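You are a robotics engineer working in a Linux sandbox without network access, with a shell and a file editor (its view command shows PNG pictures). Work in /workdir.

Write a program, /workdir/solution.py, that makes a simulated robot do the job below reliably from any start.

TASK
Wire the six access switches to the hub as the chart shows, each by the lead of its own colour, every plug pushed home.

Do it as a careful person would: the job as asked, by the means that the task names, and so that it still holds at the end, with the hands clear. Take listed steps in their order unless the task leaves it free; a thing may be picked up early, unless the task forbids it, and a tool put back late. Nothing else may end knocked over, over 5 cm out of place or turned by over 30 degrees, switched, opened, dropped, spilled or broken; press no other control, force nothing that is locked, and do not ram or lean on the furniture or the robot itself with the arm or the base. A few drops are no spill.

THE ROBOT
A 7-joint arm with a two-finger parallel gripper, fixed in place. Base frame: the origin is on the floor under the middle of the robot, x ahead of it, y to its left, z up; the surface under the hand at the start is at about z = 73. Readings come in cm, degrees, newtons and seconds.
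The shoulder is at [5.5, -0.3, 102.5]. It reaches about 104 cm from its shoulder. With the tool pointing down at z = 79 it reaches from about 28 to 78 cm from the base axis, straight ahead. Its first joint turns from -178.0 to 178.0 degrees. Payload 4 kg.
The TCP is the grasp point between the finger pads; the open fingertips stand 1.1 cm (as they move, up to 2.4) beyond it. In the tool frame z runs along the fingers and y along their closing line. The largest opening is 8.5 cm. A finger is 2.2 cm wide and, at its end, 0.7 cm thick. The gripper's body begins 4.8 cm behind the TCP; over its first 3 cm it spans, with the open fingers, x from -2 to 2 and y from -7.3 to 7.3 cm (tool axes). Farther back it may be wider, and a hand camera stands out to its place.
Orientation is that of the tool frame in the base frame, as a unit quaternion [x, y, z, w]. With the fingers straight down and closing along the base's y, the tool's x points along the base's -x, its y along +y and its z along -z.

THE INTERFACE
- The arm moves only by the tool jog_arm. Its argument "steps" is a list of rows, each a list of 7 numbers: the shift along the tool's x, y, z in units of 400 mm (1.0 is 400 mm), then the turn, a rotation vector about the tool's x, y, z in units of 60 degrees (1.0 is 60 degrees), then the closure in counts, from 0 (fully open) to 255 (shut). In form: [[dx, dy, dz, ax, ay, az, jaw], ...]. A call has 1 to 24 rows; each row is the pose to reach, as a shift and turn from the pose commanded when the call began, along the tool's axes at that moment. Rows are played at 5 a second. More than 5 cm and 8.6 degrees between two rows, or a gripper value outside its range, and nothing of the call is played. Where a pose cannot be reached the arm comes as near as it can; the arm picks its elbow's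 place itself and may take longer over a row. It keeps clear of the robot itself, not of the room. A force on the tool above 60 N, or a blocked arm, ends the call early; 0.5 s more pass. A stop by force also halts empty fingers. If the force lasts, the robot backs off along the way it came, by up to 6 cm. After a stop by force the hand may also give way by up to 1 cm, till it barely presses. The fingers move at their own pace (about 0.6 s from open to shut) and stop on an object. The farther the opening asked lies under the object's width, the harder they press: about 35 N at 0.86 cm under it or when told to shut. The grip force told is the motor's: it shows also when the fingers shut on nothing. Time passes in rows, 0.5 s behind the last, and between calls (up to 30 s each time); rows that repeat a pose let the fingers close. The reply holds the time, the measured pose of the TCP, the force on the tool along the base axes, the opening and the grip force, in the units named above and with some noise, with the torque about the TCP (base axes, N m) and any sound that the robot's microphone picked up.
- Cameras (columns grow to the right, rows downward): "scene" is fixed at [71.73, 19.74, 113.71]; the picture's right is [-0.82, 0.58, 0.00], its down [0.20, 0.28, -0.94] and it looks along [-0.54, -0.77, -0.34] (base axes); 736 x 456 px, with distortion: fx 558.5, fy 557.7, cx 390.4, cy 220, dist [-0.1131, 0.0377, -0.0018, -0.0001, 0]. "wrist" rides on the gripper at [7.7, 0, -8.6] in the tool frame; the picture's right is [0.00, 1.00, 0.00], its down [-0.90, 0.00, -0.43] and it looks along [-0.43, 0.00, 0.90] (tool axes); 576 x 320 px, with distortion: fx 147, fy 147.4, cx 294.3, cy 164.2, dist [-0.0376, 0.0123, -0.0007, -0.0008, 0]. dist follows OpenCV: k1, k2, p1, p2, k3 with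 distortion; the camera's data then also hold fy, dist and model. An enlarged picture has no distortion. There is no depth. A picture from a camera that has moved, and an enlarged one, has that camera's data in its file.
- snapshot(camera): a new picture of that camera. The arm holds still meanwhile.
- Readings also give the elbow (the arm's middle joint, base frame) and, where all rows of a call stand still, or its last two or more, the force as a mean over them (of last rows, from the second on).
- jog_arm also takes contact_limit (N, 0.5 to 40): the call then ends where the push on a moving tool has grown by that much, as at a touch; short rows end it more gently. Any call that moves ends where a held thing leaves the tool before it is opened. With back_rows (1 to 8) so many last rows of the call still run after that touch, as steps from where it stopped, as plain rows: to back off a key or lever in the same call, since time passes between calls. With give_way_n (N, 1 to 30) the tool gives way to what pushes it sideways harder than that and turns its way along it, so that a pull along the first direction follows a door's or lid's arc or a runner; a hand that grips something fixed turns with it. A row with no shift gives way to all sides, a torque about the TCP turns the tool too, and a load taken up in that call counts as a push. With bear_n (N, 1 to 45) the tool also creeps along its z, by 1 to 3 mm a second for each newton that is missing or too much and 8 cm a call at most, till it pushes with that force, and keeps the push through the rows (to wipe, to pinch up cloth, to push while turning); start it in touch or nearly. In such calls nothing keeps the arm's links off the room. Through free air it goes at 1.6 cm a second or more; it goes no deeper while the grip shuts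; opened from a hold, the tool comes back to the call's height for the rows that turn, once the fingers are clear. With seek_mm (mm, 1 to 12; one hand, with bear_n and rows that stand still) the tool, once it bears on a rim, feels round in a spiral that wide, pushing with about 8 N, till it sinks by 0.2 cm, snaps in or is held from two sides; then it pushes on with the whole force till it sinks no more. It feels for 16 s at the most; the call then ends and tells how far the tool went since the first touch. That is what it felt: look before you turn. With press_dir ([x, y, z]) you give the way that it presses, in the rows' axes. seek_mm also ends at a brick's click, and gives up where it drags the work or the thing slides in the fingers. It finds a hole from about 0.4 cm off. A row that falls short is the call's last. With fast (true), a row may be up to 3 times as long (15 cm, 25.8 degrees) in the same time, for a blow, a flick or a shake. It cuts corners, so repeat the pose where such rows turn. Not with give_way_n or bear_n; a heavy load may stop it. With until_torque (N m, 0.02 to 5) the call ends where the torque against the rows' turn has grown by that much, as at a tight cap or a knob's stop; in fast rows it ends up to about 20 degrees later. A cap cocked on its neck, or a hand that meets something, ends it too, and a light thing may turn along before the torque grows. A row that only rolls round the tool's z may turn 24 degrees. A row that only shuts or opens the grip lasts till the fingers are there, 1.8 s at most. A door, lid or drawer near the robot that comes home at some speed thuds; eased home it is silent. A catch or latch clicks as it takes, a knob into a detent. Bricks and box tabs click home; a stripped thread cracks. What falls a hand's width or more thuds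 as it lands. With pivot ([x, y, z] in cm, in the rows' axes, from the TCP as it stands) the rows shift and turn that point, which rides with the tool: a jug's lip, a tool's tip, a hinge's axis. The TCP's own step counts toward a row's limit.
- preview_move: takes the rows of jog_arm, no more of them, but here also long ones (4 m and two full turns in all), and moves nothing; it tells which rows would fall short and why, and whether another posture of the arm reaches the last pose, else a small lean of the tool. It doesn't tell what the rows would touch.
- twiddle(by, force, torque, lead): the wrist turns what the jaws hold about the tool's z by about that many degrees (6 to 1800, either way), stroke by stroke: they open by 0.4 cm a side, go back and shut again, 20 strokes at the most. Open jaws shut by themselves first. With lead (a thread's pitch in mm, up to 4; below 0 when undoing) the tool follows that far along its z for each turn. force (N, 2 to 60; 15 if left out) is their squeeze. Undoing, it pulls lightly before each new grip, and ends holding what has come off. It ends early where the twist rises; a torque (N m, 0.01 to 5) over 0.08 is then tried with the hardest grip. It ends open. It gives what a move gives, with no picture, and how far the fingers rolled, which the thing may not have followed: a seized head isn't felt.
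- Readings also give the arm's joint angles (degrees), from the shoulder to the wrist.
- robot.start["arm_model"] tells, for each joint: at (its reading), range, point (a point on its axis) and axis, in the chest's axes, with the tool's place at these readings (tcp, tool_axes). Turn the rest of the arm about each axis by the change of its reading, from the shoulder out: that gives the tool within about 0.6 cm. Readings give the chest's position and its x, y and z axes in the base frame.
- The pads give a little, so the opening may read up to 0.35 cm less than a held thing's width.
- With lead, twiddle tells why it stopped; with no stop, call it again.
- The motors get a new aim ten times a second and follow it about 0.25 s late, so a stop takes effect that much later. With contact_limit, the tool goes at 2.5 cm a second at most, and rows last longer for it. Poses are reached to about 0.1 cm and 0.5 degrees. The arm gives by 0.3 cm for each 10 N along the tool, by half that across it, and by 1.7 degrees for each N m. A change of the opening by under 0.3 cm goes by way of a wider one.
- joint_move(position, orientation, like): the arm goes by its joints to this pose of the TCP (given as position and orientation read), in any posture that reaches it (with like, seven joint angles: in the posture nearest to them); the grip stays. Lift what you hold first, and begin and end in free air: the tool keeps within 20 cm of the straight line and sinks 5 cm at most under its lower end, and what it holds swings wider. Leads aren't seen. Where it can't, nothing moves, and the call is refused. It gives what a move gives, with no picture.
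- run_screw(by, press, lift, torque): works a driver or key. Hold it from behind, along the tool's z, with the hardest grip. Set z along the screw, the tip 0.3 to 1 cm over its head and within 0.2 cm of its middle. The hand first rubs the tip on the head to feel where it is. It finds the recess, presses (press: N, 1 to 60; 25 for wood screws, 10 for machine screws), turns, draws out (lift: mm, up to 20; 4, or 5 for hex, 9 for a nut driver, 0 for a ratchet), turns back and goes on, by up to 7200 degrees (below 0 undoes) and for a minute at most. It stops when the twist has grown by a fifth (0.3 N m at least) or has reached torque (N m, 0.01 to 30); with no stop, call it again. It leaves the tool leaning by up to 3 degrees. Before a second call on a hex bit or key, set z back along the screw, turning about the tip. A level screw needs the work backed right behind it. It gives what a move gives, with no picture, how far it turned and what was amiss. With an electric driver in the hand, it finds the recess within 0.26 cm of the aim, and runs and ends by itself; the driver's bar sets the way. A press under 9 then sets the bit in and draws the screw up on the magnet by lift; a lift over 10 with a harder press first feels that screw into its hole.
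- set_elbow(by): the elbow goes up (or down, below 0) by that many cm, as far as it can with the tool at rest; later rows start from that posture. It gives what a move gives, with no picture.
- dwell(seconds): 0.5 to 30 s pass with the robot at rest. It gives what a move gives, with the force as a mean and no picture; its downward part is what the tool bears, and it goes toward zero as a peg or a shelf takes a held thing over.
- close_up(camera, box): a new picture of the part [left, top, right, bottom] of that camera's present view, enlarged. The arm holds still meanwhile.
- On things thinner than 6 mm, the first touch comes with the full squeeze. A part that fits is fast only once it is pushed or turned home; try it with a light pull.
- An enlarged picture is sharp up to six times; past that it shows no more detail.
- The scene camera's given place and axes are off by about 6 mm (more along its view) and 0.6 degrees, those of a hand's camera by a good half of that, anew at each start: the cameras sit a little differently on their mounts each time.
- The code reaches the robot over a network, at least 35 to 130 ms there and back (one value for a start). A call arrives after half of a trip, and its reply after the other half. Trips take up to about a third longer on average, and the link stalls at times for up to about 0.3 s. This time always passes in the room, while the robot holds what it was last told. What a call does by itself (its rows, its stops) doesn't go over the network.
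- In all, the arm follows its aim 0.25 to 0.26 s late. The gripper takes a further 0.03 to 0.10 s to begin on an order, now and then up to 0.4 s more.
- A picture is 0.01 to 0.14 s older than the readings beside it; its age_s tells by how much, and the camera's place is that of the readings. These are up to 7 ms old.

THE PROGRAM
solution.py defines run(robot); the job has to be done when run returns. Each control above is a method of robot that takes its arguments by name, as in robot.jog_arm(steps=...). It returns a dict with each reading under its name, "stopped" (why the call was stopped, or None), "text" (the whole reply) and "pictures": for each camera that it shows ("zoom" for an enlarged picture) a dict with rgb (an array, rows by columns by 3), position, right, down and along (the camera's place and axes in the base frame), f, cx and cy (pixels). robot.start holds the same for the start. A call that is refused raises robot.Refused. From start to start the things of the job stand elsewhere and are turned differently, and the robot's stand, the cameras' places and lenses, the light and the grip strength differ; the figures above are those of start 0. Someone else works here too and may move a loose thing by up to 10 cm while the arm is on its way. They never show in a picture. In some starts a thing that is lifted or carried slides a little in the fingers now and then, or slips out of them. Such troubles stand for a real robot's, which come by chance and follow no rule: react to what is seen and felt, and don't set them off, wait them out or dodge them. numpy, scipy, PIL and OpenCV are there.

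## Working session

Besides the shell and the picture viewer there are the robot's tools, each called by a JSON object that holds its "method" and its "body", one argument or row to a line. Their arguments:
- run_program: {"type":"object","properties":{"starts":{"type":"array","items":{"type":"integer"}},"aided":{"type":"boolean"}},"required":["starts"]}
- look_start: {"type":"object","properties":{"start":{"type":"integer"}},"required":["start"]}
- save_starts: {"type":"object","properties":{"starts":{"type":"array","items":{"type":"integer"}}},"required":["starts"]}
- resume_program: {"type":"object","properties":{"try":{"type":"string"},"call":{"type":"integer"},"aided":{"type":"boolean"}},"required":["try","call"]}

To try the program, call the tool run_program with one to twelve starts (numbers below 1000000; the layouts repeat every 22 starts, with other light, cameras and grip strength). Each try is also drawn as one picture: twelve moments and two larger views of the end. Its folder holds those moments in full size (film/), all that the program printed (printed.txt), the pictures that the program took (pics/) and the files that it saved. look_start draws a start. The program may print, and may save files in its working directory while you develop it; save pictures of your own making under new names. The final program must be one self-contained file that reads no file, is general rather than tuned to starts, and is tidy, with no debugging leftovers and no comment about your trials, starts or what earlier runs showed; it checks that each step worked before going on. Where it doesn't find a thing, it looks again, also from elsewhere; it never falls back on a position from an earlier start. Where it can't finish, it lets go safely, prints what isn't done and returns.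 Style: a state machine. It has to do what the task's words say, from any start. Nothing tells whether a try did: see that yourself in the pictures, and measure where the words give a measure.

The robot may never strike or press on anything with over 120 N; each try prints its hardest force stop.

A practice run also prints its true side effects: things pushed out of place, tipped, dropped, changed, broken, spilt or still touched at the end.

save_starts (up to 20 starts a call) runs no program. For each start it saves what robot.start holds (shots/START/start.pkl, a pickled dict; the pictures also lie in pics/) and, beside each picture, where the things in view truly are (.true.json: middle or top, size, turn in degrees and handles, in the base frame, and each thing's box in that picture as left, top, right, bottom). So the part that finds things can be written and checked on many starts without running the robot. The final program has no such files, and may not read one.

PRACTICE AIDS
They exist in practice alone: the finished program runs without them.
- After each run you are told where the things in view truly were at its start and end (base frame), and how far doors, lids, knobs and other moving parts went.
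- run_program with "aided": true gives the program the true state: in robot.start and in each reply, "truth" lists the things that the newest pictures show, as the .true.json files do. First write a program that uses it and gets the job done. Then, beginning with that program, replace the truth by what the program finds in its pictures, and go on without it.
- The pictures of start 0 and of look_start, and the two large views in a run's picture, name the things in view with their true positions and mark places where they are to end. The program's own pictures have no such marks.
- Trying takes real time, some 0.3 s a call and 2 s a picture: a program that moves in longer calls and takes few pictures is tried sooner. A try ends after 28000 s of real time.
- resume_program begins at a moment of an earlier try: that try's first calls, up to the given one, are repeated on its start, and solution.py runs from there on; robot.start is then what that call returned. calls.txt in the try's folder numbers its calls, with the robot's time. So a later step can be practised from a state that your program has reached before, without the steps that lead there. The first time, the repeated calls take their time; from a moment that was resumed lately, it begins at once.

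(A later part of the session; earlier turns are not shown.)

{"method": "run_program", "body": {
  "starts": [348,370,392,414,436,458]
}}

```text
start 348: the program ran to its end; ended at 2411 s after 1958 calls; force stops 0; side effects: none; picture: runs/047_start348/film.png
truly, at the start (base frame, cm): red lead middle [51.0, -10.1, 73.3]; red plug middle [51.9, 13.2, 73.5], turned 161.0 degrees; red plug middle [50.4, -33.4, 73.5], turned 132.0 degrees; yellow lead middle [62.6, -24.9, 73.4]; yellow plug middle [60.6, -1.7, 73.5], turned 6.0 degrees; yellow plug middle [65.0, -47.8, 73.6], turned 178.0 degrees; green lead middle [43.1, -24.2, 73.3]; green plug middle [41.8, -0.9, 73.5], turned 16.0 degrees; green plug middle [44.4, -47.5, 73.5], turned 165.0 degrees; blue lead middle [57.0, -29.8, 73.3]; blue plug middle [52.4, -7.2, 73.5], turned 135.0 degrees; blue plug middle [59.4, -52.5, 73.5], turned -9.0 degrees; orange lead middle [47.5, -14.5, 73.3]; orange plug middle [47.8, 8.9, 73.5], turned 38.0 degrees; orange plug middle [47.2, -37.8, 73.5], turned 173.0 degrees; purple lead middle [58.5, -21.4, 73.4]
truly, at the end (base frame, cm): red lead middle [32.0, -4.7, 85.6]; red plug middle [37.5, 9.0, 76.2], turned 171.0 degrees; red plug middle [35.0, -16.9, 76.8], turned 65.0 degrees; yellow lead middle [36.9, -8.9, 82.3]; yellow plug middle [35.0, -23.7, 76.8], turned -145.0 degrees; yellow plug middle [37.5, 1.5, 76.2], turned -89.0 degrees; green lead middle [35.5, -15.7, 80.9]; green plug middle [37.5, -6.0, 76.2], turned 176.0 degrees; green plug middle [35.0, -13.5, 76.8], turned 64.0 degrees; blue lead middle [31.7, -27.5, 86.4]; blue plug middle [35.0, -20.3, 76.8], turned 128.0 degrees; blue plug middle [37.5, -38.0, 76.2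], turned 19.0 degrees; orange lead middle [30.6, -37.0, 85.8]; orange plug middle [35.0, -30.5, 76.8], turned 121.0 degrees; orange plug middle [37.5, -45.5, 76.2], turned 28.0 degrees; purple lead middle [32.4, -39.1, 85.6]
yellow lead: something is in the fingers' way
yellow lead: something is in the fingers' way
yellow lead: something is in the fingers' way
yellow lead: something is in the fingers' way
yellow lead: something is in the fingers' way
yellow lead: something is in the fingers' way
yellow lead: something is in the fingers' way
yellow lead: something is in the fingers' way
yellow lead: something is in the fingers' way
yellow lead: the fingers missed the cable
yellow lead: something is in the fingers' way
yellow lead: something is in the fingers' way
yellow lead: something is in the fingers' way
yellow lead: the fingers missed the cable
yellow lead: the fingers did not shut on the plug alone
yellow lead: something is in the fingers' way
yellow lead: something is in the fingers' way
All six leads are plugged in.

start 370: the program ran to its end; ended at 1224 s after 939 calls; force stops 0; side effects: none; picture: runs/047_start370/film.png
truly, at the start (base frame, cm): red lead middle [51.0, -10.1, 73.3]; red plug middle [51.9, 13.2, 73.5], turned 161.0 degrees; red plug middle [50.4, -33.4, 73.5], turned 132.0 degrees; yellow lead middle [62.6, -24.9, 73.4]; yellow plug middle [60.6, -1.7, 73.5], turned 6.0 degrees; yellow plug middle [65.0, -47.8, 73.6], turned 178.0 degrees; green lead middle [43.1, -24.2, 73.3]; green plug middle [41.8, -0.9, 73.5], turned 16.0 degrees; green plug middle [44.4, -47.5, 73.5], turned 165.0 degrees; blue lead middle [57.0, -29.8, 73.3]; blue plug middle [52.4, -7.2, 73.5], turned 135.0 degrees; blue plug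 middle [59.4, -52.5, 73.5], turned -9.0 degrees; orange lead middle [47.5, -14.5, 73.3]; orange plug middle [47.8, 8.9, 73.5], turned 38.0 degrees; orange plug middle [47.2, -37.8, 73.5], turned 173.0 degrees; purple lead middle [58.5, -21.4, 73.4]
truly, at the end (base frame, cm): red lead middle [34.2, -4.9, 86.8]; red plug middle [37.5, 9.0, 76.2], turned 178.0 degrees; red plug middle [35.0, -16.9, 76.8], turned 44.0 degrees; yellow lead middle [61.3, -50.4, 73.5]; yellow plug middle [62.3, -71.4, 73.6], turned -170.0 degrees; green lead middle [35.8, -14.7, 78.8]; green plug middle [37.5, -6.0, 76.2], turned 178.0 degrees; green plug middle [35.0, -13.5, 76.8], turned 74.0 degrees; blue lead middle [31.9, -27.9, 86.8]; blue plug middle [35.0, -20.3, 76.8], turned 130.0 degrees; blue plug middle [37.5, -38.0, 76.2], turned 7.0 degrees; orange lead middle [30.7, -36.9, 85.9]; orange plug middle [35.0, -30.5, 76.8], turned 120.0 degrees; orange plug middle [37.5, -45.5, 76.2], turned 27.0 degrees; purple lead middle [32.5, -39.1, 85.8]; purple plug middle [35.0, -27.1, 76.8], turned 143.0 degrees
The chart could not be read.
Not done: no plug in hub socket 4, the yellow switch.

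start 392: the program ran to its end; ended at 1442 s after 1108 calls; force stops 0; side effects: none; picture: runs/047_start392/film.png
truly, at the start (base frame, cm): red lead middle [51.0, -10.1, 73.3]; red plug middle [51.9, 13.2, 73.5], turned 161.0 degrees; red plug middle [50.4, -33.4, 73.5], turned 132.0 degrees; yellow lead middle [62.6, -24.9, 73.4]; yellow plug middle [60.6, -1.7, 73.5], turned 6.0 degrees; yellow plug middle [65.0, -47.8, 73.6], turned 178.0 degrees; green lead middle [43.1, -24.2, 73.3]; green plug middle [41.8, -0.9, 73.5], turned 16.0 degrees; green plug middle [44.4, -47.5, 73.5], turned 165.0 degrees; blue lead middle [57.0, -29.8, 73.3]; blue plug middle [52.4, -7.2, 73.5], turned 135.0 degrees; blue plug middle [59.4, -52.5, 73.5], turned -9.0 degrees; orange lead middle [47.5, -14.5, 73.3]; orange plug middle [47.8, 8.9, 73.5], turned 38.0 degrees; orange plug middle [47.2, -37.8, 73.5], turned 173.0 degrees; purple lead middle [58.5, -21.4, 73.4]
truly, at the end (base frame, cm): red lead middle [33.8, -5.0, 86.6]; red plug middle [37.5, 9.0, 76.2], turned 180.0 degrees; red plug middle [35.0, -16.9, 76.8], turned 46.0 degrees; yellow lead middle [35.9, -9.1, 82.3]; yellow plug middle [35.0, -23.7, 76.8], turned -64.0 degrees; yellow plug middle [37.5, 1.5, 76.2], turned -73.0 degrees; green lead middle [37.1, -16.9, 79.7]; green plug middle [37.5, -6.0, 76.2], turned -171.0 degrees; green plug middle [35.0, -13.5, 76.8], turned 56.0 degrees; blue lead middle [31.6, -27.8, 86.4]; blue plug middle [35.0, -20.3, 76.8], turned 131.0 degrees; blue plug middle [37.5, -38.0, 76.2], turned 11.0 degrees; orange lead middle [30.6, -37.0, 85.7]; orange plug middle [35.0, -30.5, 76.8], turned 103.0 degrees; orange plug middle [37.5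, -45.5, 76.2], turned 40.0 degrees; purple lead middle [32.4, -39.1, 85.7]
All six leads are plugged in.

start 414: the program ran to its end; ended at 1625 s after 1259 calls; force stops 0; side effects: none; picture: runs/047_start414/film.png
truly, at the start (base frame, cm): red lead middle [51.0, -10.1, 73.3]; red plug middle [51.9, 13.2, 73.5], turned 161.0 degrees; red plug middle [50.4, -33.4, 73.5], turned 132.0 degrees; yellow lead middle [62.6, -24.9, 73.4]; yellow plug middle [60.6, -1.7, 73.5], turned 6.0 degrees; yellow plug middle [65.0, -47.8, 73.6], turned 178.0 degrees; green lead middle [43.1, -24.2, 73.3]; green plug middle [41.8, -0.9, 73.5], turned 16.0 degrees; green plug middle [44.4, -47.5, 73.5], turned 165.0 degrees; blue lead middle [57.0, -29.8, 73.3]; blue plug middle [52.4, -7.2, 73.5], turned 135.0 degrees; blue plug middle [59.4, -52.5, 73.5], turned -9.0 degrees; orange lead middle [47.5, -14.5, 73.3]; orange plug middle [47.8, 8.9, 73.5], turned 38.0 degrees; orange plug middle [47.2, -37.8, 73.5], turned 173.0 degrees; purple lead middle [58.5, -21.4, 73.4]
truly, at the end (base frame, cm): red lead middle [33.5, -5.0, 86.5]; red plug middle [37.5, 9.0, 76.2], turned -178.0 degrees; red plug middle [35.0, -16.9, 76.8], turned 50.0 degrees; yellow lead middle [36.4, -8.9, 80.9]; yellow plug middle [35.0, -23.6, 76.8], turned -63.0 degrees; yellow plug middle [37.5, 1.5, 76.2], turned -130.0 degrees; green lead middle [36.8, -17.9, 80.7]; green plug middle [37.5, -6.0, 76.2], turned -178.0 degrees; green plug middle [35.0, -13.5, 76.8], turned 57.0 degrees; blue lead middle [31.6, -27.7, 86.4]; blue plug middle [35.0, -20.3, 76.8], turned 140.0 degrees; blue plug middle [37.5, -38.0, 76.2], turned 6.0 degrees; orange lead middle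 [30.7, -36.9, 85.8]; orange plug middle [35.0, -30.5, 76.8], turned 115.0 degrees; orange plug middle [37.5, -45.5, 76.2], turned 24.0 degrees; purple lead middle [32.4, -39.2, 85.7]
All six leads are plugged in.

start 436: the program ran to its end; ended at 1770 s after 1346 calls; force stops 0; side effects: none; picture: runs/047_start436/film.png
truly, at the start (base frame, cm): red lead middle [51.0, -10.1, 73.3]; red plug middle [51.9, 13.2, 73.5], turned 161.0 degrees; red plug middle [50.4, -33.4, 73.5], turned 132.0 degrees; yellow lead middle [62.6, -24.9, 73.4]; yellow plug middle [60.6, -1.7, 73.5], turned 6.0 degrees; yellow plug middle [65.0, -47.8, 73.6], turned 178.0 degrees; green lead middle [43.1, -24.2, 73.3]; green plug middle [41.8, -0.9, 73.5], turned 16.0 degrees; green plug middle [44.4, -47.5, 73.5], turned 165.0 degrees; blue lead middle [57.0, -29.8, 73.3]; blue plug middle [52.4, -7.2, 73.5], turned 135.0 degrees; blue plug middle [59.4, -52.5, 73.5], turned -9.0 degrees; orange lead middle [47.5, -14.5, 73.3]; orange plug middle [47.8, 8.9, 73.5], turned 38.0 degrees; orange plug middle [47.2, -37.8, 73.5], turned 173.0 degrees; purple lead middle [58.5, -21.4, 73.4]
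truly, at the end (base frame, cm): red lead middle [33.0, -4.9, 86.2]; red plug middle [37.5, 9.0, 76.2], turned -178.0 degrees; red plug middle [35.0, -16.9, 76.8], turned 50.0 degrees; yellow lead middle [62.5, -31.9, 73.7]; yellow plug middle [60.3, -43.2, 73.6], turned 3.0 degrees; green lead middle [36.4, -17.1, 80.6]; green plug middle [37.5, -6.0, 76.2], turned -180.0 degrees; green plug middle [35.0, -13.5, 76.8], turned 62.0 degrees; blue lead middle [31.5, -27.5, 86.2]; blue plug middle [35.0, -20.3, 76.8], turned 131.0 degrees; blue plug middle [37.5, -38.0, 76.2], turned 11.0 degrees; orange lead middle [30.5, -37.0, 85.6]; orange plug middle [35.0, -30.5, 76.8], turned 115.0 degrees; orange plug middle [37.5, -45.5, 76.2], turned 28.0 degrees; purple lead middle [32.3, -39.2, 85.6]; purple plug middle [35.0, -27.1, 76.8], turned 124.0 degrees
yellow lead: something is in the fingers' way
yellow lead: something is in the fingers' way
yellow lead: something is in the fingers' way
yellow lead: something is in the fingers' way
yellow lead: something is in the fingers' way
yellow lead: the plug is not where it was seen
Not done: no plug in hub socket 4, the yellow switch.

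start 458: the program ran to its end; ended at 1442 s after 1151 calls; force stops 0; side effects: none; picture: runs/047_start458/film.png
truly, at the start (base frame, cm): red lead middle [51.0, -10.1, 73.3]; red plug middle [51.9, 13.2, 73.5], turned 161.0 degrees; red plug middle [50.4, -33.4, 73.5], turned 132.0 degrees; yellow lead middle [62.6, -24.9, 73.4]; yellow plug middle [60.6, -1.7, 73.5], turned 6.0 degrees; yellow plug middle [65.0, -47.8, 73.6], turned 178.0 degrees; green lead middle [43.1, -24.2, 73.3]; green plug middle [41.8, -0.9, 73.5], turned 16.0 degrees; green plug middle [44.4, -47.5, 73.5], turned 165.0 degrees; blue lead middle [57.0, -29.8, 73.3]; blue plug middle [52.4, -7.2, 73.5], turned 135.0 degrees; blue plug middle [59.4, -52.5, 73.5], turned -9.0 degrees; orange lead middle [47.5, -14.5, 73.3]; orange plug middle [47.8, 8.9, 73.5], turned 38.0 degrees; orange plug middle [47.2, -37.8, 73.5], turned 173.0 degrees; purple lead middle [58.5, -21.4, 73.4]
truly, at the end (base frame, cm): red lead middle [33.4, -4.9, 86.5]; red plug middle [37.5, 9.0, 76.2], turned 180.0 degrees; red plug middle [35.0, -16.9, 76.8], turned 48.0 degrees; yellow lead middle [35.8, -7.6, 83.1]; yellow plug middle [35.1, -23.7, 76.8], turned -24.0 degrees; yellow plug middle [37.5, 1.5, 76.2], turned 121.0 degrees; green lead middle [36.2, -17.1, 80.1]; green plug middle [37.5, -6.0, 76.2], turned 177.0 degrees; green plug middle [35.0, -13.5, 76.8], turned 55.0 degrees; blue lead middle [31.9, -27.9, 86.7]; blue plug middle [35.0, -20.3, 76.8], turned 132.0 degrees; blue plug middle [37.5, -38.0, 76.2], turned 7.0 degrees; orange lead middle [30.7, -37.1, 85.9]; orange plug middle [35.0, -30.5, 76.7], turned 117.0 degrees; orange plug middle [37.5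, -45.5, 76.2], turned 27.0 degrees; purple lead middle [32.6, -39.1, 85.8]
All six leads are plugged in.
```

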